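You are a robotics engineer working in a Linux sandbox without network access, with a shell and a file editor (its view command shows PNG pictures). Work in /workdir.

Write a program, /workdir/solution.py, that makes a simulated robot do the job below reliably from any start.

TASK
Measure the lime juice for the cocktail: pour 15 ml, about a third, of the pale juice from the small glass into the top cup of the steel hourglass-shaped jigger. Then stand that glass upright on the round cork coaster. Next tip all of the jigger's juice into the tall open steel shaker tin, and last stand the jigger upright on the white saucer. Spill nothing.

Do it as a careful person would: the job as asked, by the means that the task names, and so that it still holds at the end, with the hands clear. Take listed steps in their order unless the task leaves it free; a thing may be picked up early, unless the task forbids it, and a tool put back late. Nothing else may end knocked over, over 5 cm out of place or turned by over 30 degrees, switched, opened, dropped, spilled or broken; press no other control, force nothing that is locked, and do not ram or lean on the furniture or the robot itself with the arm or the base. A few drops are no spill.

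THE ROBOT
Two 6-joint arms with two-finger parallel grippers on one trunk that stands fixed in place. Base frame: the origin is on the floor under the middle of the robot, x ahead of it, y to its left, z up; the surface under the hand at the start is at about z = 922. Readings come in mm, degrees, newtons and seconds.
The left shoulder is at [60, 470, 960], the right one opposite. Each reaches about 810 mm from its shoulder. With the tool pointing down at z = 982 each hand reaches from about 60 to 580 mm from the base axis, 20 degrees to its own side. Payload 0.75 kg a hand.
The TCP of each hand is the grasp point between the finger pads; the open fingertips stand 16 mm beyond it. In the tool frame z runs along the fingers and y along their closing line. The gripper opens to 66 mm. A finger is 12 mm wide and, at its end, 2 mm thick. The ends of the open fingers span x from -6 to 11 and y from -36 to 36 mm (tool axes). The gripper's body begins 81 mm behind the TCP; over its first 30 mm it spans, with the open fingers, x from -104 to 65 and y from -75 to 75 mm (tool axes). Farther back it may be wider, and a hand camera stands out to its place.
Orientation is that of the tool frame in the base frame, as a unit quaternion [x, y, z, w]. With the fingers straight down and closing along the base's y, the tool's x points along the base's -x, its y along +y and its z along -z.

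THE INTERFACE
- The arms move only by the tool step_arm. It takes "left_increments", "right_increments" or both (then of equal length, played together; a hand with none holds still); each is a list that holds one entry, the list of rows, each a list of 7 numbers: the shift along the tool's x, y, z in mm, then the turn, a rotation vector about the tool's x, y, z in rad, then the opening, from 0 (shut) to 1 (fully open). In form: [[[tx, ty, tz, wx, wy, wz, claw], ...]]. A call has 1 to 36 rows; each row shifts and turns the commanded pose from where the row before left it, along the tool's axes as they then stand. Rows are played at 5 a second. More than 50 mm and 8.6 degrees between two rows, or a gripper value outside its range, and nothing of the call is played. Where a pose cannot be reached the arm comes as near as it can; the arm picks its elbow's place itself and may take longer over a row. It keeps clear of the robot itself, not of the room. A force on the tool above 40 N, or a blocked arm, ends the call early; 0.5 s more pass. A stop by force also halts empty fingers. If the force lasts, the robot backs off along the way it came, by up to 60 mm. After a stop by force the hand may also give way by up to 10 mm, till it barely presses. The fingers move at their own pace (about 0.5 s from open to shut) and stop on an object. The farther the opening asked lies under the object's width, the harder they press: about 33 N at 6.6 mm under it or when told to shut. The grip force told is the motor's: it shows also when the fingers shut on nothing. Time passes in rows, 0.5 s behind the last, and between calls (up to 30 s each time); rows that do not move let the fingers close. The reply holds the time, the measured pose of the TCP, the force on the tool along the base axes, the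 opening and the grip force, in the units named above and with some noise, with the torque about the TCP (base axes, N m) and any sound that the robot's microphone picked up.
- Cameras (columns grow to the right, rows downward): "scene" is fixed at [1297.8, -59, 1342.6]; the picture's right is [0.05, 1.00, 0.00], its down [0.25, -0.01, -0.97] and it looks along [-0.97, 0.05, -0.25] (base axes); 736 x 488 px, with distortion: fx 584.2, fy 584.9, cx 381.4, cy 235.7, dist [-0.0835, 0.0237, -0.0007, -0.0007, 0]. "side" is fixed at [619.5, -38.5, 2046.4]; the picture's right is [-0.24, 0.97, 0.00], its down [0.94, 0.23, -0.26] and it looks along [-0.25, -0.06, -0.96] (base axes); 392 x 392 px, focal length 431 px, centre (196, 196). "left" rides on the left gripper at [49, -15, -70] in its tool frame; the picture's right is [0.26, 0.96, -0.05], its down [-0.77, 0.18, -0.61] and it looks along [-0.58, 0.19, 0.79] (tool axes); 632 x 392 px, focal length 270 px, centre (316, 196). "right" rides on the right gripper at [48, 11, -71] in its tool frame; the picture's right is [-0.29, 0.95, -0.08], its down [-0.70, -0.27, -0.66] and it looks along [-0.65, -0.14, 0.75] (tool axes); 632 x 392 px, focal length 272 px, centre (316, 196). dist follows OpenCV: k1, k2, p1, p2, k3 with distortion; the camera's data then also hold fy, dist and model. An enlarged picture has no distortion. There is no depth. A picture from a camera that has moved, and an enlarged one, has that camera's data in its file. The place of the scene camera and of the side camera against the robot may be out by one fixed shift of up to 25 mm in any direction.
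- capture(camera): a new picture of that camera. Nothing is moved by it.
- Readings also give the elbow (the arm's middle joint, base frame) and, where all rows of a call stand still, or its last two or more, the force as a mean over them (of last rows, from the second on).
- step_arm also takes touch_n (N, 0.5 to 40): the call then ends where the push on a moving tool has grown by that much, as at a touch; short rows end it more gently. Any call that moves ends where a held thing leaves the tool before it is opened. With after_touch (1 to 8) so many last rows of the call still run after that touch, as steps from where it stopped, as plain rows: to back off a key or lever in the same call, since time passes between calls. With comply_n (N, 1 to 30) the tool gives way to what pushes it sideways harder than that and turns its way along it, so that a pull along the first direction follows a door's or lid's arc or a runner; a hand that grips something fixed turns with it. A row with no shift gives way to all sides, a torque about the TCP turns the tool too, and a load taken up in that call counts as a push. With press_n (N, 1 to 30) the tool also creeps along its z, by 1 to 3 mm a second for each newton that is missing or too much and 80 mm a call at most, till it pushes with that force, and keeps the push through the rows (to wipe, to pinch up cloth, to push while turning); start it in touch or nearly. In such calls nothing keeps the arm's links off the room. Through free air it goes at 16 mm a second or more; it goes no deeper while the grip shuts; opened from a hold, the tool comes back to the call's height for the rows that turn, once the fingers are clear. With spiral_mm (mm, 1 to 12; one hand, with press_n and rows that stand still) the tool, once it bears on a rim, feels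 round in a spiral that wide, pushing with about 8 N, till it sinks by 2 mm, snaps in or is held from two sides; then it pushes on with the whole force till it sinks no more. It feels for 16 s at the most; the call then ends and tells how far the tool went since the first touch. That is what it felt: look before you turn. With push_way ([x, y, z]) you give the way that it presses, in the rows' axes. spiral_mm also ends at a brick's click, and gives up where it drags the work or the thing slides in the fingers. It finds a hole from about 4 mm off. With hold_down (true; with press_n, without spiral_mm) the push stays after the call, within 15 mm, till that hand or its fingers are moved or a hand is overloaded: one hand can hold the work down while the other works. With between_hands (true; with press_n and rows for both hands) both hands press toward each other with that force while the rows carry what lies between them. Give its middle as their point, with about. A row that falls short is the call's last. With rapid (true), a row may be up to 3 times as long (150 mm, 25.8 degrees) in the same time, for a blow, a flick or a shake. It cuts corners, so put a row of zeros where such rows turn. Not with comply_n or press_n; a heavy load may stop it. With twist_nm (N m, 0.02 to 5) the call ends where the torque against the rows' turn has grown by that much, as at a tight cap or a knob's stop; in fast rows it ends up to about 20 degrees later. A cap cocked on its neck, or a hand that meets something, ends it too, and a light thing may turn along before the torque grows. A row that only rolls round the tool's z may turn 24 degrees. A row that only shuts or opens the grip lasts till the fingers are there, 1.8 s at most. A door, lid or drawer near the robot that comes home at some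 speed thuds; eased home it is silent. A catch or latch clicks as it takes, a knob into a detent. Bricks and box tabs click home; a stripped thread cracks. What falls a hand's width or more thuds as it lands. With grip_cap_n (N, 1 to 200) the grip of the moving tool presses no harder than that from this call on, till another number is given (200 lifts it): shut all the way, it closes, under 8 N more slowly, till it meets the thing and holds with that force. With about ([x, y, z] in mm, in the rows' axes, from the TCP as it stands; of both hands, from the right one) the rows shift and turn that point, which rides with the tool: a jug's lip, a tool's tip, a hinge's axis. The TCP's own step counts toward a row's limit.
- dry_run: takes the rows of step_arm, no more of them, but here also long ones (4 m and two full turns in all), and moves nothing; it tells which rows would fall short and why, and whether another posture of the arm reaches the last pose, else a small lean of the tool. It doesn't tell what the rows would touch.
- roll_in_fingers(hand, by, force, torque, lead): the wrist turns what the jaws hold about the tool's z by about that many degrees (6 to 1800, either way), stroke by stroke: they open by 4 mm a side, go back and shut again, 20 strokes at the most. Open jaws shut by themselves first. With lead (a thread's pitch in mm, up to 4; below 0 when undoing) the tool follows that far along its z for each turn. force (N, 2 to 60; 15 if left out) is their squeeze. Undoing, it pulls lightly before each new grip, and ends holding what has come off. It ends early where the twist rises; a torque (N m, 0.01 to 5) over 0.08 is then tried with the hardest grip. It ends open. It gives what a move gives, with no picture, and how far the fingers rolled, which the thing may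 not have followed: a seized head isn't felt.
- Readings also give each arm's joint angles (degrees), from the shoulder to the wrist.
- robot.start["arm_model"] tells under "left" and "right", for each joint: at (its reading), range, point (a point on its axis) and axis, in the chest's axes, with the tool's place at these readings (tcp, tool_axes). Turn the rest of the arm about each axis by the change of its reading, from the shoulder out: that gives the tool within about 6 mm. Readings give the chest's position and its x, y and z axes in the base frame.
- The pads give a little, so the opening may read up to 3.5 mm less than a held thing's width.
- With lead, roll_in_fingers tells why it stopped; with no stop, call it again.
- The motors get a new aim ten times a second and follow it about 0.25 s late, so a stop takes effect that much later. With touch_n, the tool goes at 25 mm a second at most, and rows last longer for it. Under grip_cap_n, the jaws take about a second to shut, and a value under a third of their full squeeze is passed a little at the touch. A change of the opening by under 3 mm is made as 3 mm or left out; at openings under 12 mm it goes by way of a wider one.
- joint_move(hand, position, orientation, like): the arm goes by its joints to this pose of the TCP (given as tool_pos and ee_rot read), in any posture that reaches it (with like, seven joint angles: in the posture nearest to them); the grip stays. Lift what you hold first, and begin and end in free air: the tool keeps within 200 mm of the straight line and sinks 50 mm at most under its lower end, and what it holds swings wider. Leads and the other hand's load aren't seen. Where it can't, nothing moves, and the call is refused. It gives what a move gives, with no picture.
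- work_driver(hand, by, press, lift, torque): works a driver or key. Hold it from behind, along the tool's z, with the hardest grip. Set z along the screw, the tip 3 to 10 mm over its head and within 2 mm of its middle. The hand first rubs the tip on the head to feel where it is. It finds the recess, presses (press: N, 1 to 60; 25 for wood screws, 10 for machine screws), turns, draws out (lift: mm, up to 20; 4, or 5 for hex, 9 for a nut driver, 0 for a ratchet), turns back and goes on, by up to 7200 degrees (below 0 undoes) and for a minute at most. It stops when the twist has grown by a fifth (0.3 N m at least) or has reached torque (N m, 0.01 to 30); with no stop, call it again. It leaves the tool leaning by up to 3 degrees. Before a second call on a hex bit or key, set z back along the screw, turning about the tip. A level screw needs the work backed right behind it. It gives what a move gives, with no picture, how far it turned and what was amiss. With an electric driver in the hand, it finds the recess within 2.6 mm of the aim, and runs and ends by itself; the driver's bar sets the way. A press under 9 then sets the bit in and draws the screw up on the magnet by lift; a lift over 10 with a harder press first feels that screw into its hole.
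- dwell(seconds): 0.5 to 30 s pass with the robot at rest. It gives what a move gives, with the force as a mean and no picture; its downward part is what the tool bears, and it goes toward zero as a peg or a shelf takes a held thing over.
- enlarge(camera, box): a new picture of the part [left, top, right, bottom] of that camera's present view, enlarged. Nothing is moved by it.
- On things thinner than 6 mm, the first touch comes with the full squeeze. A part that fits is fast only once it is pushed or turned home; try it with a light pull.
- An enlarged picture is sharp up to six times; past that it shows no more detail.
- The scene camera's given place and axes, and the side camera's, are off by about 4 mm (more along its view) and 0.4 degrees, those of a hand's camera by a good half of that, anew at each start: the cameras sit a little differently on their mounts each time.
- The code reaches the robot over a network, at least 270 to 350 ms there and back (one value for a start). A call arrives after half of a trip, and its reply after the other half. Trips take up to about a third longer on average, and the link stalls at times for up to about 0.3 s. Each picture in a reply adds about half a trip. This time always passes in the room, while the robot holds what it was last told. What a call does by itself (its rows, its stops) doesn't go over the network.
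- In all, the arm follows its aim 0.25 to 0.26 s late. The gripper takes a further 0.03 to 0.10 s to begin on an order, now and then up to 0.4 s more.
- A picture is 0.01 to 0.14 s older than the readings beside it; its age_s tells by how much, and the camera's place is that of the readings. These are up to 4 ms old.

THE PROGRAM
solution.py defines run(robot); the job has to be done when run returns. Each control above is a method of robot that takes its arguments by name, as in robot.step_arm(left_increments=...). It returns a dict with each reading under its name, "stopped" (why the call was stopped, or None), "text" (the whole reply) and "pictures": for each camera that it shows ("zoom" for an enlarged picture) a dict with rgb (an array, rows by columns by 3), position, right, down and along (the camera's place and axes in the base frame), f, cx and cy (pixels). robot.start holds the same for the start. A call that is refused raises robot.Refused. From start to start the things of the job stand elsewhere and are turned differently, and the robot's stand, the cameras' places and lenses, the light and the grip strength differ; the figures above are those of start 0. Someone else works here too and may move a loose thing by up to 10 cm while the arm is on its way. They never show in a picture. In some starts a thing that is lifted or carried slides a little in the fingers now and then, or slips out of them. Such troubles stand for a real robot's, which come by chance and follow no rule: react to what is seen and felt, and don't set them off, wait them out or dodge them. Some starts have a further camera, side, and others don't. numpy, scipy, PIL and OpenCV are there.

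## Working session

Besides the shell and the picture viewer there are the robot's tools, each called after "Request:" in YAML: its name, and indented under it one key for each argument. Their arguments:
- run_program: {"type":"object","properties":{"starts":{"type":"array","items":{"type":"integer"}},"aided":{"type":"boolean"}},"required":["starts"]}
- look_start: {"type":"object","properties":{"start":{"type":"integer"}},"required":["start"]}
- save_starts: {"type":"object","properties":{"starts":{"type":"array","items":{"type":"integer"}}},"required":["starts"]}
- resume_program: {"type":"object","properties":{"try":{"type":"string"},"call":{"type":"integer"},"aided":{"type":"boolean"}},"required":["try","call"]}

Start 0 reads:
time: 0.0
left_tool_pos: [300.2, 470.5, 1157.8]
left_ee_rot: [0.001, 1.0, 0.0, -0.004]
left_contact_force: [0.2, -0.5, 0.0]
left_wrist_torque: [-0.03, 0.03, -0.03]
left_width: 65.9
left_grip_force: 0.0
left_joint angles: [-0.1, -19.3, 0.0, 90.9, 0.0, 108.8, -0.2]
left_elbow: [17.0, 470.0, 1263.0]
right_tool_pos: [300.5, -469.9, 1157.7]
right_ee_rot: [0.001, 1.0, 0.0, -0.004]
right_contact_force: [0.3, -0.2, 0.4]
right_wrist_torque: [0.07, -0.06, -0.02]
right_width: 65.9
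right_grip_force: 0.1
right_joint angles: [0.0, -19.3, 0.0, 90.9, 0.0, 108.9, 0.1]
right_elbow: [17.1, -469.9, 1262.8]
chest position: [-0.0, 0.1, 959.9]
chest axes: [[1.0, 0.0, 0.0], [0.0, 1.0, 0.0], [0.0, 0.0, 1.0]]
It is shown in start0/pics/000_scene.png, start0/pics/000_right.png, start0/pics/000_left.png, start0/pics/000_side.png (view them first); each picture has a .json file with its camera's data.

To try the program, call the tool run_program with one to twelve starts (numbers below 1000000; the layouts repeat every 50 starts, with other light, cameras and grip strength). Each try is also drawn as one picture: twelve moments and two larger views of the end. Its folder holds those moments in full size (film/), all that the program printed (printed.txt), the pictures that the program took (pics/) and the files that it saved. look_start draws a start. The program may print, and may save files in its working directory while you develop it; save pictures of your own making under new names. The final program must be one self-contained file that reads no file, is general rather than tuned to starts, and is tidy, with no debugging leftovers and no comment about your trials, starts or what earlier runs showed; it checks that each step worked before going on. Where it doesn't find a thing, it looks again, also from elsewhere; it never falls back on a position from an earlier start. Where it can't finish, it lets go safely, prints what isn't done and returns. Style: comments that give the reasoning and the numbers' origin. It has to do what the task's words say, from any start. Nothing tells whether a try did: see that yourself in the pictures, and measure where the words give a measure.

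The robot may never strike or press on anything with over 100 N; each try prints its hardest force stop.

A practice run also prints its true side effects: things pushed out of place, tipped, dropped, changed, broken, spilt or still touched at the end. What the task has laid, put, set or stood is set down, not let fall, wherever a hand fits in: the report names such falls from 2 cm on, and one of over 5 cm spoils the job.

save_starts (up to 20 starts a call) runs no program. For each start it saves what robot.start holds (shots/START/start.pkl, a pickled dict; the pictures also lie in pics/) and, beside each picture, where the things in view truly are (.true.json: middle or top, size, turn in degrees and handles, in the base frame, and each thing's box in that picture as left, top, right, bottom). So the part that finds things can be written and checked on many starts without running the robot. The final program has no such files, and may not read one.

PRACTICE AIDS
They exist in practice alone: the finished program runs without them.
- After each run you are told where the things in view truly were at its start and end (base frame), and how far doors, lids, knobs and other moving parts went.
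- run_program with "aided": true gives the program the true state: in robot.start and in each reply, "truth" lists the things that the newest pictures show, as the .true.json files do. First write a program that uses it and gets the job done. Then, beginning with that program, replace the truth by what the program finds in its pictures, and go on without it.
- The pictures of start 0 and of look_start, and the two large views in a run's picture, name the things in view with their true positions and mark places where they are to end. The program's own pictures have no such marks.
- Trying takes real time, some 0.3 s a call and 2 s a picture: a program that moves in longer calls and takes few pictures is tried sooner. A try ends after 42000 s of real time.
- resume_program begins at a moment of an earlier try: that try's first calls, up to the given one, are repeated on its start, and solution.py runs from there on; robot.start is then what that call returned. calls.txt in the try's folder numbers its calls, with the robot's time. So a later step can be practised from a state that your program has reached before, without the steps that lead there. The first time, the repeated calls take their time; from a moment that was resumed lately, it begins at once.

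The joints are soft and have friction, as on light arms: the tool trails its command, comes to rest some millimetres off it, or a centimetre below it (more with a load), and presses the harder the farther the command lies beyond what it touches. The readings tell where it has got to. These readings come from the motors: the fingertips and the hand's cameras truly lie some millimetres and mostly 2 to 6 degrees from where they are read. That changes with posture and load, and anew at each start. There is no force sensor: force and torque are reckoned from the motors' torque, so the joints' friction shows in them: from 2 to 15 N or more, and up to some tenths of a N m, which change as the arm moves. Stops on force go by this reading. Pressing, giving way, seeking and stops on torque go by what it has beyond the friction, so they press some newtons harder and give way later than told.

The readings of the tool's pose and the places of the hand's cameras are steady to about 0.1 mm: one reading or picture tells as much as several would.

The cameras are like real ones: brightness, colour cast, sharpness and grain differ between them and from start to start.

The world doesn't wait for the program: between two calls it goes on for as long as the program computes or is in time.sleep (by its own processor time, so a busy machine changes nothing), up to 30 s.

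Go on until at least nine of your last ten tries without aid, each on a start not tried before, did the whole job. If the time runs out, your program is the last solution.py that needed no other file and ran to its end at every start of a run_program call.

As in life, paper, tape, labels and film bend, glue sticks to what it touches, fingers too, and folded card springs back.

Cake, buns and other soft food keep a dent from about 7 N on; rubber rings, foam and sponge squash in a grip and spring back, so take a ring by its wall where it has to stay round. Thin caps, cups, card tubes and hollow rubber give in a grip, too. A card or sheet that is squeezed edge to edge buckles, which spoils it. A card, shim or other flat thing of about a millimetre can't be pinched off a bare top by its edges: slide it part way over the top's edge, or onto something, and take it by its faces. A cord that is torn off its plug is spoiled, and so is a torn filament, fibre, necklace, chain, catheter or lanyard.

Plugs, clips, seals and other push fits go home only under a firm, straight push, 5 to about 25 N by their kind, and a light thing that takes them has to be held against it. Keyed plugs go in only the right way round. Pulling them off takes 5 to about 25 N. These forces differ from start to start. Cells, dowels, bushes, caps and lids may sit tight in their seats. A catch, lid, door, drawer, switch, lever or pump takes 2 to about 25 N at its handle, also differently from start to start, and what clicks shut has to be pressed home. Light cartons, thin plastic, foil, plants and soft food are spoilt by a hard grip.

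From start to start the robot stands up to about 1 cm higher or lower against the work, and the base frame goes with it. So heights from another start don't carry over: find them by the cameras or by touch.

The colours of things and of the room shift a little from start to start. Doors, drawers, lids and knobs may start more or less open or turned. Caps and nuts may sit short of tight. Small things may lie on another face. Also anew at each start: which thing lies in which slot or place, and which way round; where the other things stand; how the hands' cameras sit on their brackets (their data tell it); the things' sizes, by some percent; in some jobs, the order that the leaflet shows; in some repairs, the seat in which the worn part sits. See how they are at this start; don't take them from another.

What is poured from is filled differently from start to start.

```bash
cd /workdir; ls -laR . | head -50; cat start0/pics/*.json; nproc; free -g; python3 -c "import cv2, scipy, numpy; print(cv2.__version__, scipy.__version__, numpy.__version__)"
```

```text
.:
total 16
drwxr-xr-x  4 agent agent 4096 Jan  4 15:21 .
drwxr-xr-x 22 root  root  4096 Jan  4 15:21 ..
drwxr-xr-x  2 agent agent 4096 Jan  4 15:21 pics
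drwxr-xr-x  3 agent agent 4096 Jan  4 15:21 start0

./pics:
total 8
drwxr-xr-x 2 agent agent 4096 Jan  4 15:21 .
drwxr-xr-x 4 agent agent 4096 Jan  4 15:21 ..

./start0:
total 12
drwxr-xr-x 3 agent agent 4096 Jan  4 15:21 .
drwxr-xr-x 4 agent agent 4096 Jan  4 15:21 ..
drwxr-xr-x 2 agent agent 4096 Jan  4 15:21 pics

./start0/pics:
total 1356
drwxr-xr-x 2 agent agent   4096 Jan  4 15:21 .
drwxr-xr-x 3 agent agent   4096 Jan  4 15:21 ..
-rw-r--r-- 1 agent agent    193 Jan  1  1970 000_left.json
-rw-r--r-- 1 agent agent 322566 Jan  1  1970 000_left.png
-rw-r--r-- 1 agent agent    197 Jan  1  1970 000_right.json
-rw-r--r-- 1 agent agent 302682 Jan  1  1970 000_right.png
-rw-r--r-- 1 agent agent    274 Jan  1  1970 000_scene.json
-rw-r--r-- 1 agent agent 495984 Jan  1  1970 000_scene.png
-rw-r--r-- 1 agent agent    196 Jan  1  1970 000_side.json
-rw-r--r-- 1 agent agent 234163 Jan  1  1970 000_side.png
{"position": [252.9, 455.5, 1228.3], "right": [-0.2576, 0.965, 0.0478], "down": [0.778, 0.1779, 0.6026], "along": [0.573, 0.1925, -0.7966], "f": 270.3, "cx": 316.0, "cy": 196.0, "age_s": 0.033}{"position": [251.8, -459.1, 1228.3], "right": [0.2956, 0.9523, 0.075], "down": [0.7084, -0.2713, 0.6515], "along": [0.6408, -0.1395, -0.7549], "f": 271.8, "cx": 316.0, "cy": 196.0, "age_s": 0.022}{"position": [1297.8, -59.0, 1342.6], "right": [0.047, 0.9989, 0.0], "down": [0.2466, -0.0116, -0.9691], "along": [-0.968, 0.0455, -0.2468], "f": 584.2, "cx": 381.4, "cy": 235.7, "fy": 584.9, "dist": [-0.0835, 0.0237, -0.0007, -0.0007, 0], "model": "radial", "age_s": 0.098}{"position": [619.5, -38.5, 2046.4], "right": [-0.2413, 0.9705, 0.0], "down": [0.9364, 0.2328, -0.2626], "along": [-0.2548, -0.0634, -0.9649], "f": 430.9, "cx": 196.0, "cy": 196.0, "age_s": 0.114}2
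               total        used        free      shared  buff/cache   available
Mem:               3           0           3           0           0           3
Swap:              0           0           0
4.12.0 1.16.1 2.3.5
```

View /workdir/start0/pics/000_scene.png

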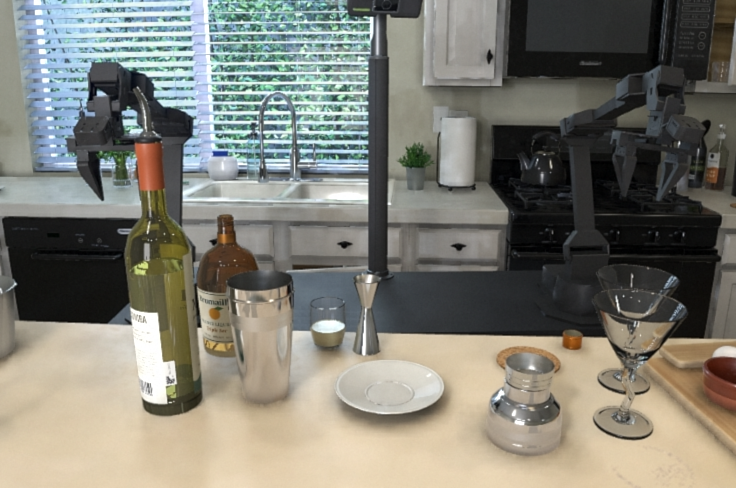

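View /workdir/start0/pics/000_right.png

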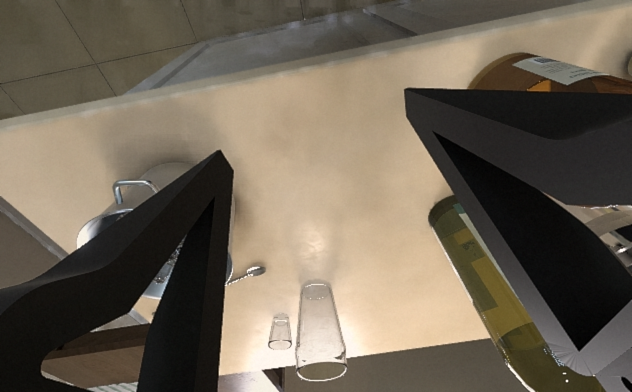

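View /workdir/start0/pics/000_left.png

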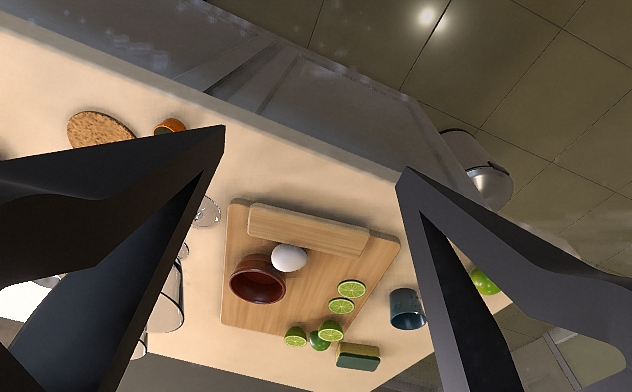

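View /workdir/start0/pics/000_side.png

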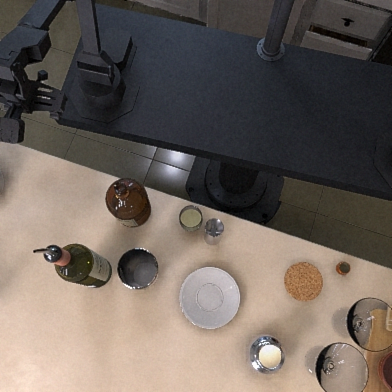

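Request:
save_starts:
  starts: [0,1,2,3,4,5,6,7,8,9,10,11,12,13,14,15,16,17,18,19]

```text
shots/0: start.pkl, 
shots/1: start.pkl, pics/000_scene.true.json, pics/000_right.true.json, pics/000_left.true.json, pics/000_side.true.json
shots/2: start.pkl, pics/000_scene.true.json, pics/000_right.true.json, pics/000_left.true.json, pics/000_side.true.json
shots/3: start.pkl, pics/000_scene.true.json, pics/000_right.true.json, pics/000_left.true.json, pics/000_side.true.json
shots/4: start.pkl, pics/000_scene.true.json, pics/000_right.true.json, pics/000_left.true.json, pics/000_side.true.json
shots/5: start.pkl, pics/000_scene.true.json, pics/000_right.true.json, pics/000_left.true.json, pics/000_side.true.json
shots/6: start.pkl, 
shots/7: start.pkl, pics/000_scene.true.json, pics/000_right.true.json, pics/000_left.true.json, pics/000_side.true.json
shots/8: start.pkl, 
shots/9: start.pkl, pics/000_scene.true.json, pics/000_right.true.json, pics/000_left.true.json, pics/000_side.true.json
shots/10: start.pkl, pics/000_scene.true.json, pics/000_right.true.json, pics/000_left.true.json, pics/000_side.true.json
shots/11: start.pkl, pics/000_scene.true.json, pics/000_right.true.json, pics/000_left.true.json, pics/000_side.true.json
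shots/12: start.pkl, pics/000_scene.true.json, pics/000_right.true.json, pics/000_left.true.json, pics/000_side.true.json
shots/13: start.pkl, pics/000_scene.true.json, pics/000_right.true.json, pics/000_left.true.json, pics/000_side.true.json
shots/14: start.pkl, pics/000_scene.true.json, pics/000_right.true.json, pics/000_left.true.json, pics/000_side.true.json
shots/15: start.pkl, pics/000_scene.true.json, pics/000_right.true.json, pics/000_left.true.json, pics/000_side.true.json
shots/16: start.pkl, pics/000_scene.true.json, pics/000_right.true.json, pics/000_left.true.json, pics/000_side.true.json
shots/17: start.pkl, 
shots/18: start.pkl, pics/000_scene.true.json, pics/000_right.true.json, pics/000_left.true.json, pics/000_side.true.json
shots/19: start.pkl, pics/000_scene.true.json, pics/000_right.true.json, pics/000_left.true.json, pics/000_side.true.json
```

Request:
look_start:
  start: 1

```text
time: 0.0
left_tool_pos: [299.9, 469.8, 1157.2]
left_ee_rot: [-0.001, 1.0, 0.0, -0.004]
left_contact_force: [-0.1, -0.8, -0.3]
left_wrist_torque: [0.0, -0.01, 0.0]
left_width: 65.9
left_grip_force: 0.0
left_joint angles: [0.1, -19.3, 0.0, 91.0, 0.0, 108.8, 0.1]
left_elbow: [17.0, 470.1, 1263.2]
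right_tool_pos: [300.4, -470.0, 1157.3]
right_ee_rot: [-0.001, 1.0, 0.001, -0.004]
right_contact_force: [-0.2, -1.0, 0.4]
right_wrist_torque: [0.02, -0.02, 0.03]
right_width: 65.9
right_grip_force: 0.1
right_joint angles: [0.0, -19.3, 0.0, 91.0, 0.1, 108.8, -0.2]
right_elbow: [17.1, -470.0, 1263.0]
chest position: [-0.0, 0.0, 960.0]
chest axes: [[1.0, 0.0, 0.0], [0.0, 1.0, 0.0], [0.0, 0.0, 1.0]]
pictures: runs/002_start1/pics/000_scene.png, runs/002_start1/pics/000_right.png, runs/002_start1/pics/000_left.png, runs/002_start1/pics/000_side.png
```

Request:
save_starts:
  starts: [20,21,22,23,24,25,26,27,28,29,30,31,32,33,34,35,36,37,38,39]

```text
shots/20: start.pkl, pics/000_scene.true.json, pics/000_right.true.json, pics/000_left.true.json, pics/000_side.true.json
shots/21: start.pkl, pics/000_scene.true.json, pics/000_right.true.json, pics/000_left.true.json, pics/000_side.true.json
shots/22: start.pkl, pics/000_scene.true.json, pics/000_right.true.json, pics/000_left.true.json, pics/000_side.true.json
shots/23: start.pkl, pics/000_scene.true.json, pics/000_right.true.json, pics/000_left.true.json, pics/000_side.true.json
shots/24: start.pkl, pics/000_scene.true.json, pics/000_right.true.json, pics/000_left.true.json, pics/000_side.true.json
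shots/25: start.pkl, pics/000_scene.true.json, pics/000_right.true.json, pics/000_left.true.json, pics/000_side.true.json
shots/26: start.pkl, pics/000_scene.true.json, pics/000_right.true.json, pics/000_left.true.json, pics/000_side.true.json
shots/27: start.pkl, pics/000_scene.true.json, pics/000_right.true.json, pics/000_left.true.json, pics/000_side.true.json
shots/28: start.pkl, pics/000_scene.true.json, pics/000_right.true.json, pics/000_left.true.json, pics/000_side.true.json
shots/29: start.pkl, pics/000_scene.true.json, pics/000_right.true.json, pics/000_left.true.json, pics/000_side.true.json
shots/30: start.pkl, pics/000_scene.true.json, pics/000_right.true.json, pics/000_left.true.json, pics/000_side.true.json
shots/31: start.pkl, pics/000_scene.true.json, pics/000_right.true.json, pics/000_left.true.json, pics/000_side.true.json
shots/32: start.pkl, pics/000_scene.true.json, pics/000_right.true.json, pics/000_left.true.json, pics/000_side.true.json
shots/33: start.pkl, pics/000_scene.true.json, pics/000_right.true.json, pics/000_left.true.json, pics/000_side.true.json
shots/34: start.pkl, pics/000_scene.true.json, pics/000_right.true.json, pics/000_left.true.json, pics/000_side.true.json
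shots/35: start.pkl, pics/000_scene.true.json, pics/000_right.true.json, pics/000_left.true.json, pics/000_side.true.json
shots/36: start.pkl, pics/000_scene.true.json, pics/000_right.true.json, pics/000_left.true.json, pics/000_side.true.json
shots/37: start.pkl, pics/000_scene.true.json, pics/000_right.true.json, pics/000_left.true.json, pics/000_side.true.json
shots/38: start.pkl, pics/000_scene.true.json, pics/000_right.true.json, pics/000_left.true.json, pics/000_side.true.json
shots/39: start.pkl, 
```

```bash
cd /workdir; ls shots/0 shots/0/pics shots/1/pics shots/6/pics; python3 -c "
import json,pickle
for c in ['scene','side','left','right']:
    d=json.load(open(f'shots/1/pics/000_{c}.true.json'))
    print(c)
    for t in (d if isinstance(d,list) else [d]): print(t)
s=pickle.load(open('shots/1/start.pkl','rb'))
for k,v in s.items():
    if k!='pictures': print(k,v)
for k,v in s['pictures'].items(): print(k,{a:b for a,b in v.items() if a!='rgb'})
"
```

```text
shots/0:
pics
start.pkl

shots/0/pics:
000_left.json
000_left.png
000_right.json
000_right.png
000_scene.json
000_scene.png
000_side.json
000_side.png

shots/1/pics:
000_left.json
000_left.png
000_left.true.json
000_right.json
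000_right.png
000_right.true.json
000_scene.json
000_scene.png
000_scene.true.json
000_side.json
000_side.png
000_side.true.json

shots/6/pics:
000_left.json
000_left.png
000_right.json
000_right.png
000_scene.json
000_scene.png
000_side.json
000_side.png
scene
{'time_s': 0.0, 'things': [{'name': 'lime juice glass', 'centre': [297.0, -160.0, 960.0], 'size': [59.0, 58.0, 72.0], 'yaw': -1.0, 'tilt': 0, 'foot_top_z': [924.0, 996.0], 'box': [267, 257, 294, 295]}, {'name': 'jigger', 'centre': [389.0, -32.0, 985.0], 'size': [46.0, 46.0, 122.0], 'yaw': -35.0, 'tilt': 0, 'foot_top_z': [924.0, 1045.0], 'box': [311, 265, 334, 325]}, {'name': 'coaster', 'top': [337.0, 118.0, 929.0], 'size': [78.0, 78.0], 'yaw': -27.0}, {'name': 'shaker tin', 'centre': [493.0, -209.0, 1007.0], 'size': [87.0, 87.0, 166.0], 'yaw': 14.0, 'tilt': 0, 'foot_top_z': [924.0, 1090.0], 'box': [194, 254, 242, 345]}, {'name': 'salt saucer', 'top': [589.0, -28.0, 930.0], 'size': [70.0, 70.0], 'yaw': 14.0}, {'name': 'garnish board', 'centre': [352.0, 450.0, 947.0], 'size': [184.0, 57.0, 15.0], 'yaw': 94.0, 'tilt': 0, 'foot_top_z': [940.0, 954.0], 'box': [511, 317, 608, 345]}, {'name': 'egg', 'centre': [402.0, 437.0, 959.0], 'size': [43.0, 43.0, 57.0], 'yaw': -41.0, 'tilt': 100, 'foot_top_z': [929.0, 989.0], 'box': [539, 327, 568, 349]}, {'name': 'mezcal bottle', 'centre': [475.0, -376.0, 1099.0], 'size': [80.0, 79.0, 350.0], 'yaw': -122.0, 'tilt': 0, 'foot_top_z': [924.0, 1274.0], 'box': [121, 164, 176, 330]}, {'name': 'orange liqueur bottle', 'centre': [355.0, -313.0, 1033.0], 'size': [100.0, 97.0, 218.0], 'yaw': 112.0, 'tilt': 0, 'foot_top_z': [924.0, 1142.0], 'box': [179, 205, 228, 306]}, {'name': 'bottle pourer', 'centre': [475.0, -376.0, 1296.0], 'size': [32.0, 32.0, 85.0], 'yaw': -122.0, 'tilt': 0, 'foot_top_z':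 [1254.0, 1339.0], 'box': [116, 132, 138, 167]}, {'name': 'terracotta dish', 'centre': [473.0, 402.0, 959.0], 'size': [94.0, 92.0, 39.0], 'yaw': 92.0, 'tilt': 0, 'foot_top_z': [940.0, 979.0], 'box': [511, 335, 564, 381]}, {'name': 'lime wheel', 'centre': [463.0, 564.0, 942.0], 'size': [52.0, 52.0, 4.0], 'yaw': 117.0, 'tilt': 0, 'foot_top_z': [940.0, 944.0], 'box': [610, 366, 641, 386]}, {'name': 'lime', 'centre': [366.0, 674.0, 947.0], 'size': [59.0, 48.0, 46.0], 'yaw': 120.0, 'tilt': 0, 'foot_top_z': [924.0, 970.0], 'box': [662, 337, 694, 364]}, {'name': 'cutting board', 'centre': [519.0, 472.0, 932.0], 'size': [270.0, 366.0, 16.0], 'yaw': 93.0, 'tilt': 0, 'foot_top_z': [924.0, 940.0], 'box': [495, 325, 682, 486]}, {'name': 'martini glass', 'centre': [455.0, 238.0, 1006.0], 'size': [110.0, 110.0, 165.0], 'yaw': 123.0, 'tilt': 0, 'foot_top_z': [924.0, 1089.0], 'box': [422, 268, 483, 368]}, {'name': 'lime wheel', 'centre': [521.0, 566.0, 942.0], 'size': [51.0, 51.0, 4.0], 'yaw': 92.0, 'tilt': 0, 'foot_top_z': [940.0, 944.0], 'box': [615, 386, 647, 404]}]}
side
{'time_s': 0.0, 'things': [{'name': 'lime juice glass', 'centre': [297.0, -160.0, 960.0], 'size': [59.0, 58.0, 72.0], 'yaw': -1.0, 'tilt': 0, 'foot_top_z': [924.0, 996.0], 'box': [150, 197, 168, 218]}, {'name': 'jigger', 'centre': [389.0, -32.0, 985.0], 'size': [46.0, 46.0, 122.0], 'yaw': -35.0, 'tilt': 0, 'foot_top_z': [924.0, 1045.0], 'box': [195, 214, 209, 237]}, {'name': 'coaster', 'top': [337.0, 118.0, 929.0], 'size': [78.0, 78.0], 'yaw': -27.0}, {'name': 'shaker tin', 'centre': [493.0, -209.0, 1007.0], 'size': [87.0, 87.0, 166.0], 'yaw': 14.0, 'tilt': 0, 'foot_top_z': [924.0, 1090.0], 'box': [132, 248, 164, 281]}, {'name': 'salt saucer', 'top': [589.0, -28.0, 930.0], 'size': [70.0, 70.0], 'yaw': 14.0}, {'name':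 'garnish board', 'centre': [352.0, 450.0, 947.0], 'size': [184.0, 57.0, 15.0], 'yaw': 94.0, 'tilt': 0, 'foot_top_z': [940.0, 954.0], 'box': [307, 180, 362, 207]}, {'name': 'egg', 'centre': [402.0, 437.0, 959.0], 'size': [43.0, 43.0, 57.0], 'yaw': -41.0, 'tilt': 100, 'foot_top_z': [929.0, 989.0], 'box': [328, 200, 345, 213]}, {'name': 'mezcal bottle', 'centre': [475.0, -376.0, 1099.0], 'size': [80.0, 79.0, 350.0], 'yaw': -122.0, 'tilt': 0, 'foot_top_z': [924.0, 1274.0], 'box': [61, 251, 116, 287]}, {'name': 'orange liqueur bottle', 'centre': [355.0, -313.0, 1033.0], 'size': [100.0, 97.0, 218.0], 'yaw': 112.0, 'tilt': 0, 'foot_top_z': [924.0, 1142.0], 'box': [93, 211, 133, 249]}, {'name': 'bottle pourer', 'centre': [475.0, -376.0, 1296.0], 'size': [32.0, 32.0, 85.0], 'yaw': -122.0, 'tilt': 0, 'foot_top_z': [1254.0, 1339.0], 'box': [45, 252, 68, 266]}, {'name': 'terracotta dish', 'centre': [473.0, 402.0, 959.0], 'size': [94.0, 92.0, 39.0], 'yaw': 92.0, 'tilt': 0, 'foot_top_z': [940.0, 979.0], 'box': [320, 213, 351, 242]}, {'name': 'lime wheel', 'centre': [463.0, 564.0, 942.0], 'size': [52.0, 52.0, 4.0], 'yaw': 117.0, 'tilt': 0, 'foot_top_z': [940.0, 944.0], 'box': [368, 211, 384, 226]}, {'name': 'lime', 'centre': [366.0, 674.0, 947.0], 'size': [59.0, 48.0, 46.0], 'yaw': 120.0, 'tilt': 0, 'foot_top_z': [924.0, 970.0], 'box': [387, 181, 392, 193]}, {'name': 'cutting board', 'centre': [519.0, 472.0, 932.0], 'size': [270.0, 366.0, 16.0], 'yaw': 93.0, 'tilt': 0, 'foot_top_z': [924.0, 940.0], 'box': [299, 182, 392, 304]}, {'name': 'martini glass', 'centre': [455.0, 238.0, 1006.0], 'size': [110.0, 110.0, 165.0], 'yaw': 123.0, 'tilt': 0, 'foot_top_z': [924.0, 1089.0], 'box': [272, 204, 316, 245]}, {'name': 'lime wheel', 'centre': [521.0, 566.0, 942.0], 'size': [51.0, 51.0, 4.0], 'yaw':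 92.0, 'tilt': 0, 'foot_top_z': [940.0, 944.0], 'box': [375, 227, 391, 242]}]}
left
{'time_s': 0.0, 'things': [{'name': 'lime juice glass', 'centre': [297.0, -160.0, 960.0], 'size': [59.0, 58.0, 72.0], 'yaw': -1.0, 'tilt': 0, 'foot_top_z': [924.0, 996.0]}, {'name': 'jigger', 'centre': [389.0, -32.0, 985.0], 'size': [46.0, 46.0, 122.0], 'yaw': -35.0, 'tilt': 0, 'foot_top_z': [924.0, 1045.0]}, {'name': 'coaster', 'top': [337.0, 118.0, 929.0], 'size': [78.0, 78.0], 'yaw': -27.0}, {'name': 'shaker tin', 'centre': [493.0, -209.0, 1007.0], 'size': [87.0, 87.0, 166.0], 'yaw': 14.0, 'tilt': 0, 'foot_top_z': [924.0, 1090.0]}, {'name': 'salt saucer', 'top': [589.0, -28.0, 930.0], 'size': [70.0, 70.0], 'yaw': 14.0}, {'name': 'garnish board', 'centre': [352.0, 450.0, 947.0], 'size': [184.0, 57.0, 15.0], 'yaw': 94.0, 'tilt': 0, 'foot_top_z': [940.0, 954.0], 'box': [191, 71, 374, 151]}, {'name': 'egg', 'centre': [402.0, 437.0, 959.0], 'size': [43.0, 43.0, 57.0], 'yaw': -41.0, 'tilt': 100, 'foot_top_z': [929.0, 989.0], 'box': [237, 138, 289, 177]}, {'name': 'mezcal bottle', 'centre': [475.0, -376.0, 1099.0], 'size': [80.0, 79.0, 350.0], 'yaw': -122.0, 'tilt': 0, 'foot_top_z': [924.0, 1274.0]}, {'name': 'orange liqueur bottle', 'centre': [355.0, -313.0, 1033.0], 'size': [100.0, 97.0, 218.0], 'yaw': 112.0, 'tilt': 0, 'foot_top_z': [924.0, 1142.0]}, {'name': 'bottle pourer', 'centre': [475.0, -376.0, 1296.0], 'size': [32.0, 32.0, 85.0], 'yaw': -122.0, 'tilt': 0, 'foot_top_z': [1254.0, 1339.0]}, {'name': 'terracotta dish', 'centre': [473.0, 402.0, 959.0], 'size': [94.0, 92.0, 39.0], 'yaw': 92.0, 'tilt': 0, 'foot_top_z': [940.0, 979.0], 'box': [190, 166, 266, 239]}, {'name': 'lime wheel', 'centre': [463.0, 564.0, 942.0], 'size': [52.0, 52.0, 4.0], 'yaw': 117.0, 'tilt': 0, 'foot_top_z': [940.0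, 944.0], 'box': [334, 194, 373, 225]}, {'name': 'lime', 'centre': [366.0, 674.0, 947.0], 'size': [59.0, 48.0, 46.0], 'yaw': 120.0, 'tilt': 0, 'foot_top_z': [924.0, 970.0], 'box': [439, 146, 496, 187]}, {'name': 'cutting board', 'centre': [519.0, 472.0, 932.0], 'size': [270.0, 366.0, 16.0], 'yaw': 93.0, 'tilt': 0, 'foot_top_z': [924.0, 940.0], 'box': [167, 76, 414, 305]}, {'name': 'martini glass', 'centre': [455.0, 238.0, 1006.0], 'size': [110.0, 110.0, 165.0], 'yaw': 123.0, 'tilt': 0, 'foot_top_z': [924.0, 1089.0], 'box': [0, 119, 132, 290]}, {'name': 'lime wheel', 'centre': [521.0, 566.0, 942.0], 'size': [51.0, 51.0, 4.0], 'yaw': 92.0, 'tilt': 0, 'foot_top_z': [940.0, 944.0], 'box': [325, 226, 360, 252]}]}
right
{'time_s': 0.0, 'things': [{'name': 'lime juice glass', 'centre': [297.0, -160.0, 960.0], 'size': [59.0, 58.0, 72.0], 'yaw': -1.0, 'tilt': 0, 'foot_top_z': [924.0, 996.0]}, {'name': 'jigger', 'centre': [389.0, -32.0, 985.0], 'size': [46.0, 46.0, 122.0], 'yaw': -35.0, 'tilt': 0, 'foot_top_z': [924.0, 1045.0]}, {'name': 'coaster', 'top': [337.0, 118.0, 929.0], 'size': [78.0, 78.0], 'yaw': -27.0}, {'name': 'shaker tin', 'centre': [493.0, -209.0, 1007.0], 'size': [87.0, 87.0, 166.0], 'yaw': 14.0, 'tilt': 0, 'foot_top_z': [924.0, 1090.0]}, {'name': 'salt saucer', 'top': [589.0, -28.0, 930.0], 'size': [70.0, 70.0], 'yaw': 14.0}, {'name': 'garnish board', 'centre': [352.0, 450.0, 947.0], 'size': [184.0, 57.0, 15.0], 'yaw': 94.0, 'tilt': 0, 'foot_top_z': [940.0, 954.0]}, {'name': 'egg', 'centre': [402.0, 437.0, 959.0], 'size': [43.0, 43.0, 57.0], 'yaw': -41.0, 'tilt': 100, 'foot_top_z': [929.0, 989.0]}, {'name': 'mezcal bottle', 'centre': [475.0, -376.0, 1099.0], 'size': [80.0, 79.0, 350.0], 'yaw': -122.0, 'tilt': 0, 'foot_top_z': [924.0, 1274.0], 'box': [410, 157, 573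, 392]}, {'name': 'orange liqueur bottle', 'centre': [355.0, -313.0, 1033.0], 'size': [100.0, 97.0, 218.0], 'yaw': 112.0, 'tilt': 0, 'foot_top_z': [924.0, 1142.0], 'box': [449, 11, 632, 139]}, {'name': 'bottle pourer', 'centre': [475.0, -376.0, 1296.0], 'size': [32.0, 32.0, 85.0], 'yaw': -122.0, 'tilt': 0, 'foot_top_z': [1254.0, 1339.0]}, {'name': 'terracotta dish', 'centre': [473.0, 402.0, 959.0], 'size': [94.0, 92.0, 39.0], 'yaw': 92.0, 'tilt': 0, 'foot_top_z': [940.0, 979.0]}, {'name': 'lime wheel', 'centre': [463.0, 564.0, 942.0], 'size': [52.0, 52.0, 4.0], 'yaw': 117.0, 'tilt': 0, 'foot_top_z': [940.0, 944.0]}, {'name': 'lime', 'centre': [366.0, 674.0, 947.0], 'size': [59.0, 48.0, 46.0], 'yaw': 120.0, 'tilt': 0, 'foot_top_z': [924.0, 970.0]}, {'name': 'cutting board', 'centre': [519.0, 472.0, 932.0], 'size': [270.0, 366.0, 16.0], 'yaw': 93.0, 'tilt': 0, 'foot_top_z': [924.0, 940.0]}, {'name': 'martini glass', 'centre': [455.0, 238.0, 1006.0], 'size': [110.0, 110.0, 165.0], 'yaw': 123.0, 'tilt': 0, 'foot_top_z': [924.0, 1089.0]}, {'name': 'lime wheel', 'centre': [521.0, 566.0, 942.0], 'size': [51.0, 51.0, 4.0], 'yaw': 92.0, 'tilt': 0, 'foot_top_z': [940.0, 944.0]}]}
stopped None
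text time: 0.0
left_tool_pos: [299.9, 469.8, 1157.2]
left_ee_rot: [-0.001, 1.0, 0.0, -0.004]
left_contact_force: [-0.1, -0.8, -0.3]
left_wrist_torque: [0.0, -0.01, 0.0]
left_width: 65.9
left_grip_force: 0.0
left_joint angles: [0.1, -19.3, 0.0, 91.0, 0.0, 108.8, 0.1]
left_elbow: [17.0, 470.1, 1263.2]
right_tool_pos: [300.4, -470.0, 1157.3]
right_ee_rot: [-0.001, 1.0, 0.001, -0.004]
right_contact_force: [-0.2, -1.0, 0.4]
right_wrist_torque: [0.02, -0.02, 0.03]
right_width: 65.9
right_grip_force: 0.1
right_joint angles: [0.0, -19.3, 0.0, 91.0, 0.1, 108.8, -0.2]
right_elbow: [17.1, -470.0, 1263.0]
chest position: [-0.0, 0.0, 960.0]
chest axes: [[1.0, 0.0, 0.0], [0.0, 1.0, 0.0], [0.0, 0.0, 1.0]]
time 0.0
left_tool_pos [299.9, 469.8, 1157.2]
left_ee_rot [-0.001, 1.0, 0.0, -0.004]
left_contact_force [-0.1, -0.8, -0.3]
left_wrist_torque [0.0, -0.01, 0.0]
left_width 65.9
left_grip_force 0.0
left_joint angles [0.1, -19.3, 0.0, 91.0, 0.0, 108.8, 0.1]
left_elbow [17.0, 470.1, 1263.2]
right_tool_pos [300.4, -470.0, 1157.3]
right_ee_rot [-0.001, 1.0, 0.001, -0.004]
right_contact_force [-0.2, -1.0, 0.4]
right_wrist_torque [0.02, -0.02, 0.03]
right_width 65.9
right_grip_force 0.1
right_joint angles [0.0, -19.3, 0.0, 91.0, 0.1, 108.8, -0.2]
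right_elbow [17.1, -470.0, 1263.0]
chest position [-0.0, 0.0, 960.0]
chest axes [[1.0, 0.0, 0.0], [0.0, 1.0, 0.0], [0.0, 0.0, 1.0]]
arm_model {'left': {'at': [0.06, -19.31, 0.0, 91.01, 0.0, 108.84, 0.09], 'range': [[-175.0, 175.0], [-104.0, 70.0], [0.0, 0.0], [2.0, 178.0], [-175.0, 175.0], [-105.0, 126.0], [-175.0, 175.0]], 'point': [[60.0, 470.0, -48.0], [60.0, 470.0, 0.0], [60.0, 470.0, 0.0], [17.0, 470.0, 302.8], [206.9, 469.8, 365.6], [301.8, 469.7, 397.0], [300.9, 469.7, 292.3]], 'axis': [[0.0, 0.0, -1.0], [0.0011, 1.0, 0.0], [0.0, 0.0, 0.0], [0.0011, 1.0, 0.0], [-0.9494, 0.001, -0.314], [0.0011, 1.0, -0.0001], [0.0094, 0.0001, 1.0]], 'slides': [False, False, False, False, False, False, False], 'tcp': [300.0, 469.7, 197.3], 'tool_axes': [[-1.0, -0.0013, 0.0086], [-0.0013, 1.0, -0.0001], [-0.0086, -0.0001, -1.0]]}, 'right': {'at': [-0.05, -19.26, 0.0, 91.01, 0.06, 108.8, -0.16], 'range': [[-175.0, 175.0], [-104.0, 70.0], [0.0, 0.0], [2.0, 178.0], [-175.0, 175.0], [-105.0, 126.0], [-175.0, 175.0]], 'point': [[60.0, -470.0, -48.1], [60.0, -470.0, 0.0], [60.0, -470.0, 0.0], [17.2, -470.0, 302.8], [207.2, -470.1, 365.5], [302.1, -470.2, 396.8], [301.1, -470.1, 292.1]], 'axis': [[0.0, 0.0, 1.0], [0.0008, 1.0, 0.0], [0.0, 0.0, 0.0], [0.0008, 1.0, 0.0], [0.9497, -0.0008, 0.3133], [0.0005, 1.0, 0.0009], [-0.0096, 0.001, -1.0]], 'slides': [False, False, False, False, False, False, False], 'tcp': [300.3, -470.0, 197.1], 'tool_axes': [[-1.0, -0.0015, 0.0088], [-0.0015, 1.0, 0.001], [-0.0088, 0.001, -1.0]]}}
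scene {'position': array([1438.5,  319.2, 1658.9]), 'right': array([-0.2412,  0.9705,  0.    ]), 'down': array([ 0.4321,  0.1074, -0.8954]), 'along': array([-0.869 , -0.216 , -0.4452]), 'f': 608.0, 'cx': 363.2, 'cy': 237.2, 'fy': 606.9, 'dist': array([-0.062 ,  0.0313, -0.0003, -0.001 ,  0.    ]), 'model': 'radial', 'age_s': 0.042}
right {'position': array([ 251.9, -461.2, 1227.9]), 'right': array([ 0.288 ,  0.9566, -0.0438]), 'down': array([ 0.7932, -0.2125,  0.5707]), 'along': array([ 0.5366, -0.1991, -0.82  ]), 'f': 259.7, 'cx': 316.0, 'cy': 196.0, 'age_s': 0.043}
left {'position': array([ 246.2,  458.3, 1232.6]), 'right': array([-0.2532,  0.9674, -0.0062]), 'down': array([0.7919, 0.2108, 0.5731]), 'along': array([ 0.5558,  0.1402, -0.8194]), 'f': 273.9, 'cx': 316.0, 'cy': 196.0, 'age_s': 0.047}
side {'position': array([ 646. ,  -84.1, 2001.1]), 'right': array([0.1901, 0.9818, 0.    ]), 'down': array([ 0.9261, -0.1794, -0.3318]), 'along': array([-0.3258,  0.0631, -0.9433]), 'f': 318.0, 'cx': 196.0, 'cy': 196.0, 'age_s': 0.028}
```

View /workdir/runs/002_start1/pics/000_scene.png

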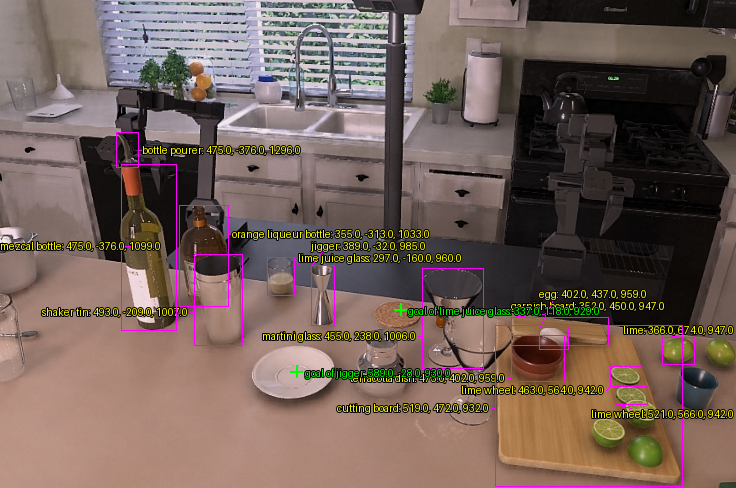

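```bash
cd /workdir; cat > tab.py <<'E'
import json,pickle,os,numpy as np,cv2
for s in range(40):
    st=pickle.load(open(f'shots/{s}/start.pkl','rb'))
    p=st['pictures']
    line=f"{s:2d} cam {np.round(p['scene']['position'])} f{p['scene']['f']:.0f} {p['scene']['rgb'].shape[:2]} side={'side' in p} "
    f=f'shots/{s}/pics/000_scene.true.json'
    if os.path.exists(f):
        T={t['name']:t for t in json.load(open(f))['things']}
        line+='\n    '
        for n in ['lime juice glass','jigger','coaster','shaker tin','salt saucer']:
            t=T.get(n)
            if t: line+=f" {n[:6]} {[int(v) for v in t.get('centre',t.get('top'))]} {[int(v) for v in t['size']]}"
    print(line)
ims=[cv2.imread(f'shots/{s}/pics/000_scene.png') for s in range(40)]
for k in range(0,40,6):
    g=[cv2.putText(cv2.resize(i,(736,488)),str(k+j),(10,30),0,1,(0,0,255),2) for j,i in enumerate(ims[k:k+6])]
    while len(g)<6: g.append(np.zeros_like(g[0]))
    cv2.imwrite(f'pics/sheet{k}.jpg',np.vstack([np.hstack(g[i:i+2]) for i in (0,2,4)]))
E
python3 tab.py
```

```text
 0 cam [1298.  -59. 1343.] f584 (488, 736) side=True 
 1 cam [1438.  319. 1659.] f608 (488, 736) side=True 
     lime j [297, -160, 960] [59, 58, 72] jigger [389, -32, 985] [46, 46, 122] coaste [337, 118, 929] [78, 78] shaker [493, -209, 1007] [87, 87, 166] salt s [589, -28, 930] [70, 70]
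 2 cam [1290. -826. 1602.] f602 (488, 736) side=True 
     lime j [412, -115, 947] [59, 58, 72] jigger [471, 1, 972] [46, 46, 122] coaste [418, 109, 917] [76, 76] shaker [509, -136, 994] [87, 87, 166] salt s [677, -78, 917] [70, 70]
 3 cam [1237. -385. 1388.] f583 (488, 736) side=True 
     lime j [424, -60, 961] [59, 58, 72] jigger [523, 49, 986] [46, 46, 122] coaste [439, 176, 931] [76, 76] shaker [616, -202, 1008] [87, 87, 166] salt s [654, 25, 932] [70, 70]
 4 cam [1219.  180. 1434.] f573 (488, 736) side=True 
     lime j [360, -156, 955] [59, 58, 72] jigger [418, -80, 980] [46, 46, 122] coaste [424, 80, 925] [77, 77] shaker [562, -212, 1002] [87, 87, 166] salt s [598, -76, 925] [70, 70]
 5 cam [1267.  198. 1332.] f561 (488, 736) side=True 
     lime j [302, -210, 953] [59, 58, 72] jigger [485, -103, 978] [46, 46, 122] coaste [336, -60, 923] [79, 79] shaker [445, -276, 1000] [87, 87, 166] salt s [646, -230, 923] [70, 70]
 6 cam [1134. -278. 1472.] f513 (488, 736) side=True 
 7 cam [1209.  156. 1512.] f520 (488, 736) side=True 
     lime j [332, -114, 962] [59, 58, 72] jigger [437, -42, 987] [46, 46, 122] coaste [372, 133, 932] [76, 76] shaker [544, -196, 1009] [87, 87, 166] salt s [646, -44, 933] [70, 70]
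 8 cam [ 972.  629. 1434.] f556 (488, 736) side=True 
 9 cam [ 956. 1038. 1400.] f608 (488, 736) side=True 
     lime j [348, -86, 957] [59, 58, 72] jigger [298, 67, 982] [46, 46, 122] coaste [402, 108, 927] [80, 80] shaker [500, -142, 1004] [87, 87, 166] salt s [533, -4, 927] [70, 70]
10 cam [1293.   24. 1292.] f576 (488, 736) side=True 
     lime j [400, -74, 962] [59, 58, 72] jigger [382, 24, 987] [46, 46, 122] coaste [415, 140, 932] [76, 76] shaker [586, -105, 1009] [87, 87, 166] salt s [614, 49, 932] [70, 70]
11 cam [1246. -172. 1448.] f549 (488, 736) side=True 
     lime j [377, -47, 960] [59, 58, 72] jigger [461, 6, 985] [46, 46, 122] coaste [425, 138, 929] [76, 76] shaker [593, -175, 1007] [87, 87, 166] salt s [640, 5, 930] [70, 70]
12 cam [1051.  530. 1422.] f567 (488, 736) side=True 
     lime j [392, -92, 955] [59, 58, 72] jigger [379, -8, 980] [46, 46, 122] coaste [464, 110, 925] [76, 76] shaker [526, -231, 1002] [87, 87, 166] salt s [571, -80, 925] [70, 70]
13 cam [1245.  792. 1670.] f614 (488, 736) side=True 
     lime j [348, -64, 955] [59, 58, 72] jigger [451, -27, 980] [46, 46, 122] coaste [457, 101, 925] [79, 79] shaker [506, -135, 1002] [87, 87, 166] salt s [670, -98, 925] [70, 70]
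14 cam [1086. -435. 1458.] f544 (488, 736) side=True 
     lime j [355, -124, 948] [59, 58, 72] jigger [333, -12, 973] [46, 46, 122] coaste [369, 116, 918] [74, 74] shaker [600, -219, 995] [87, 87, 166] salt s [533, -52, 918] [70, 70]
15 cam [1045. -500. 1468.] f531 (488, 736) side=True 
     lime j [325, -141, 947] [59, 58, 72] jigger [359, -15, 972] [46, 46, 122] coaste [350, 102, 917] [75, 75] shaker [555, -163, 994] [87, 87, 166] salt s [620, -37, 918] [70, 70]
16 cam [1104. -371. 1463.] f553 (488, 736) side=True 
     lime j [338, -134, 955] [59, 58, 72] jigger [379, 8, 980] [46, 46, 122] coaste [339, 145, 924] [77, 77] shaker [549, -143, 1002] [87, 87, 166] salt s [569, 12, 925] [70, 70]
17 cam [1052. -508. 1479.] f574 (488, 736) side=True 
18 cam [1004.  561. 1533.] f578 (488, 736) side=True 
     lime j [362, -86, 964] [59, 58, 72] jigger [470, -101, 989] [46, 46, 122] coaste [391, 124, 934] [77, 77] shaker [617, -135, 1011] [87, 87, 166] salt s [588, -2, 934] [70, 70]
19 cam [-316.  477. 1482.] f595 (488, 736) side=True 
     lime j [348, 38, 951] [59, 58, 72] jigger [448, 95, 976] [46, 46, 122] coaste [391, 282, 918] [100, 100, 6] shaker [453, 0, 998] [87, 87, 166] salt s [635, 104, 921] [70, 70]
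20 cam [1364.   14. 1278.] f581 (488, 736) side=True 
     lime j [489, -83, 946] [59, 58, 72] jigger [447, 25, 971] [46, 46, 122] coaste [491, 157, 916] [79, 79] shaker [661, -124, 993] [87, 87, 166] salt s [651, 32, 916] [70, 70]
21 cam [ 999.  538. 1497.] f586 (488, 736) side=True 
     lime j [323, -65, 955] [59, 58, 72] jigger [442, -75, 980] [46, 46, 122] coaste [337, 128, 925] [79, 79] shaker [480, -171, 1002] [87, 87, 166] salt s [614, 3, 925] [70, 70]
22 cam [1163.  295. 1518.] f588 (488, 736) side=True 
     lime j [463, -117, 964] [59, 58, 72] jigger [443, 56, 989] [46, 46, 122] coaste [405, 174, 934] [78, 78] shaker [568, -221, 1011] [87, 87, 166] salt s [579, 7, 934] [70, 70]
23 cam [1112.  320. 1494.] f584 (488, 736) side=True 
     lime j [313, -108, 965] [59, 58, 72] jigger [425, -93, 990] [46, 46, 122] coaste [358, 109, 935] [76, 76] shaker [561, -136, 1012] [87, 87, 166] salt s [544, 4, 936] [70, 70]
24 cam [1210. -417. 1328.] f580 (488, 736) side=True 
     lime j [476, -218, 965] [59, 58, 72] jigger [445, 42, 990] [46, 46, 122] coaste [409, 136, 935] [75, 75] shaker [446, -92, 1012] [87, 87, 166] salt s [628, -29, 935] [70, 70]
25 cam [1464.  545. 1445.] f620 (488, 736) side=True 
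     lime j [386, -166, 955] [59, 58, 72] jigger [389, -54, 980] [46, 46, 122] coaste [376, 90, 925] [77, 77] shaker [563, -197, 1002] [87, 87, 166] salt s [542, -36, 926] [70, 70]
26 cam [1216.   89. 1442.] f570 (488, 736) side=True 
     lime j [358, -118, 959] [59, 58, 72] jigger [433, -51, 984] [46, 46, 122] coaste [381, 134, 929] [77, 77] shaker [553, -195, 1006] [87, 87, 166] salt s [577, -11, 930] [70, 70]
27 cam [1397.  159. 1335.] f610 (488, 736) side=True 
     lime j [363, -306, 953] [59, 58, 72] jigger [428, -201, 978] [46, 46, 122] coaste [420, -65, 923] [76, 76] shaker [535, -351, 1000] [87, 87, 166] salt s [749, -231, 924] [70, 70]
28 cam [1336. -782. 1424.] f614 (488, 736) side=True 
     lime j [354, -14, 959] [59, 58, 72] jigger [437, 101, 984] [46, 46, 122] coaste [379, 231, 929] [75, 75] shaker [513, -77, 1006] [87, 87, 166] salt s [638, 89, 930] [70, 70]
29 cam [1005. -553. 1491.] f615 (488, 736) side=True 
     lime j [404, -46, 953] [59, 58, 72] jigger [423, 98, 978] [46, 46, 122] coaste [418, 218, 922] [78, 78] shaker [507, -55, 1000] [87, 87, 166] salt s [552, 88, 923] [70, 70]
30 cam [1184.  311. 1496.] f577 (488, 736) side=True 
     lime j [358, -205, 962] [59, 58, 72] jigger [380, -97, 987] [46, 46, 122] coaste [351, 27, 932] [74, 74] shaker [475, -234, 1009] [87, 87, 166] salt s [640, -160, 932] [70, 70]
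31 cam [1634. -308. 1423.] f645 (488, 736) side=True 
     lime j [405, -24, 957] [59, 58, 72] jigger [460, 38, 982] [46, 46, 122] coaste [474, 166, 927] [78, 78] shaker [556, -149, 1004] [87, 87, 166] salt s [661, 41, 927] [70, 70]
32 cam [-346.  445. 1430.] f517 (488, 736) side=True 
     lime j [356, 53, 953] [59, 58, 72] jigger [493, 166, 978] [46, 46, 122] coaste [336, 348, 923] [77, 77] shaker [480, -18, 1000] [87, 87, 166] salt s [627, 145, 923] [70, 70]
33 cam [1648.  116. 1578.] f608 (488, 736) side=True 
     lime j [380, -240, 962] [59, 58, 72] jigger [459, -249, 987] [46, 46, 122] coaste [368, -26, 932] [75, 75] shaker [530, -327, 1009] [87, 87, 166] salt s [722, -195, 933] [70, 70]
34 cam [-340.  328. 1481.] f520 (488, 736) side=True 
     lime j [398, 127, 951] [59, 58, 72] jigger [402, 208, 976] [46, 46, 122] coaste [449, 367, 918] [97, 97, 6] shaker [519, 183, 998] [87, 87, 166] salt s [718, 130, 922] [70, 70]
35 cam [1267.  291. 1331.] f588 (488, 736) side=True 
     lime j [388, -57, 948] [59, 58, 72] jigger [400, 53, 973] [46, 46, 122] coaste [465, 186, 918] [78, 78] shaker [607, -159, 995] [87, 87, 166] salt s [641, 50, 918] [70, 70]
36 cam [1069. -523. 1403.] f506 (488, 736) side=True 
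     lime j [337, -190, 947] [59, 58, 72] jigger [408, -76, 972] [46, 46, 122] coaste [356, 47, 916] [79, 79] shaker [448, -177, 994] [87, 87, 166] salt s [621, -113, 917] [70, 70]
37 cam [1063. -510. 1497.] f551 (488, 736) side=True 
     lime j [529, -273, 964] [59, 58, 72] jigger [377, -18, 989] [46, 46, 122] coaste [410, 87, 934] [78, 78] shaker [405, -163, 1011] [87, 87, 166] salt s [601, -52, 934] [70, 70]
38 cam [1194. -460. 1412.] f528 (488, 736) side=True 
     lime j [368, -168, 961] [59, 58, 72] jigger [465, -122, 986] [46, 46, 122] coaste [437, 75, 931] [79, 79] shaker [536, -281, 1008] [87, 87, 166] salt s [664, -116, 931] [70, 70]
39 cam [ 975.  568. 1478.] f615 (488, 736) side=True 
```

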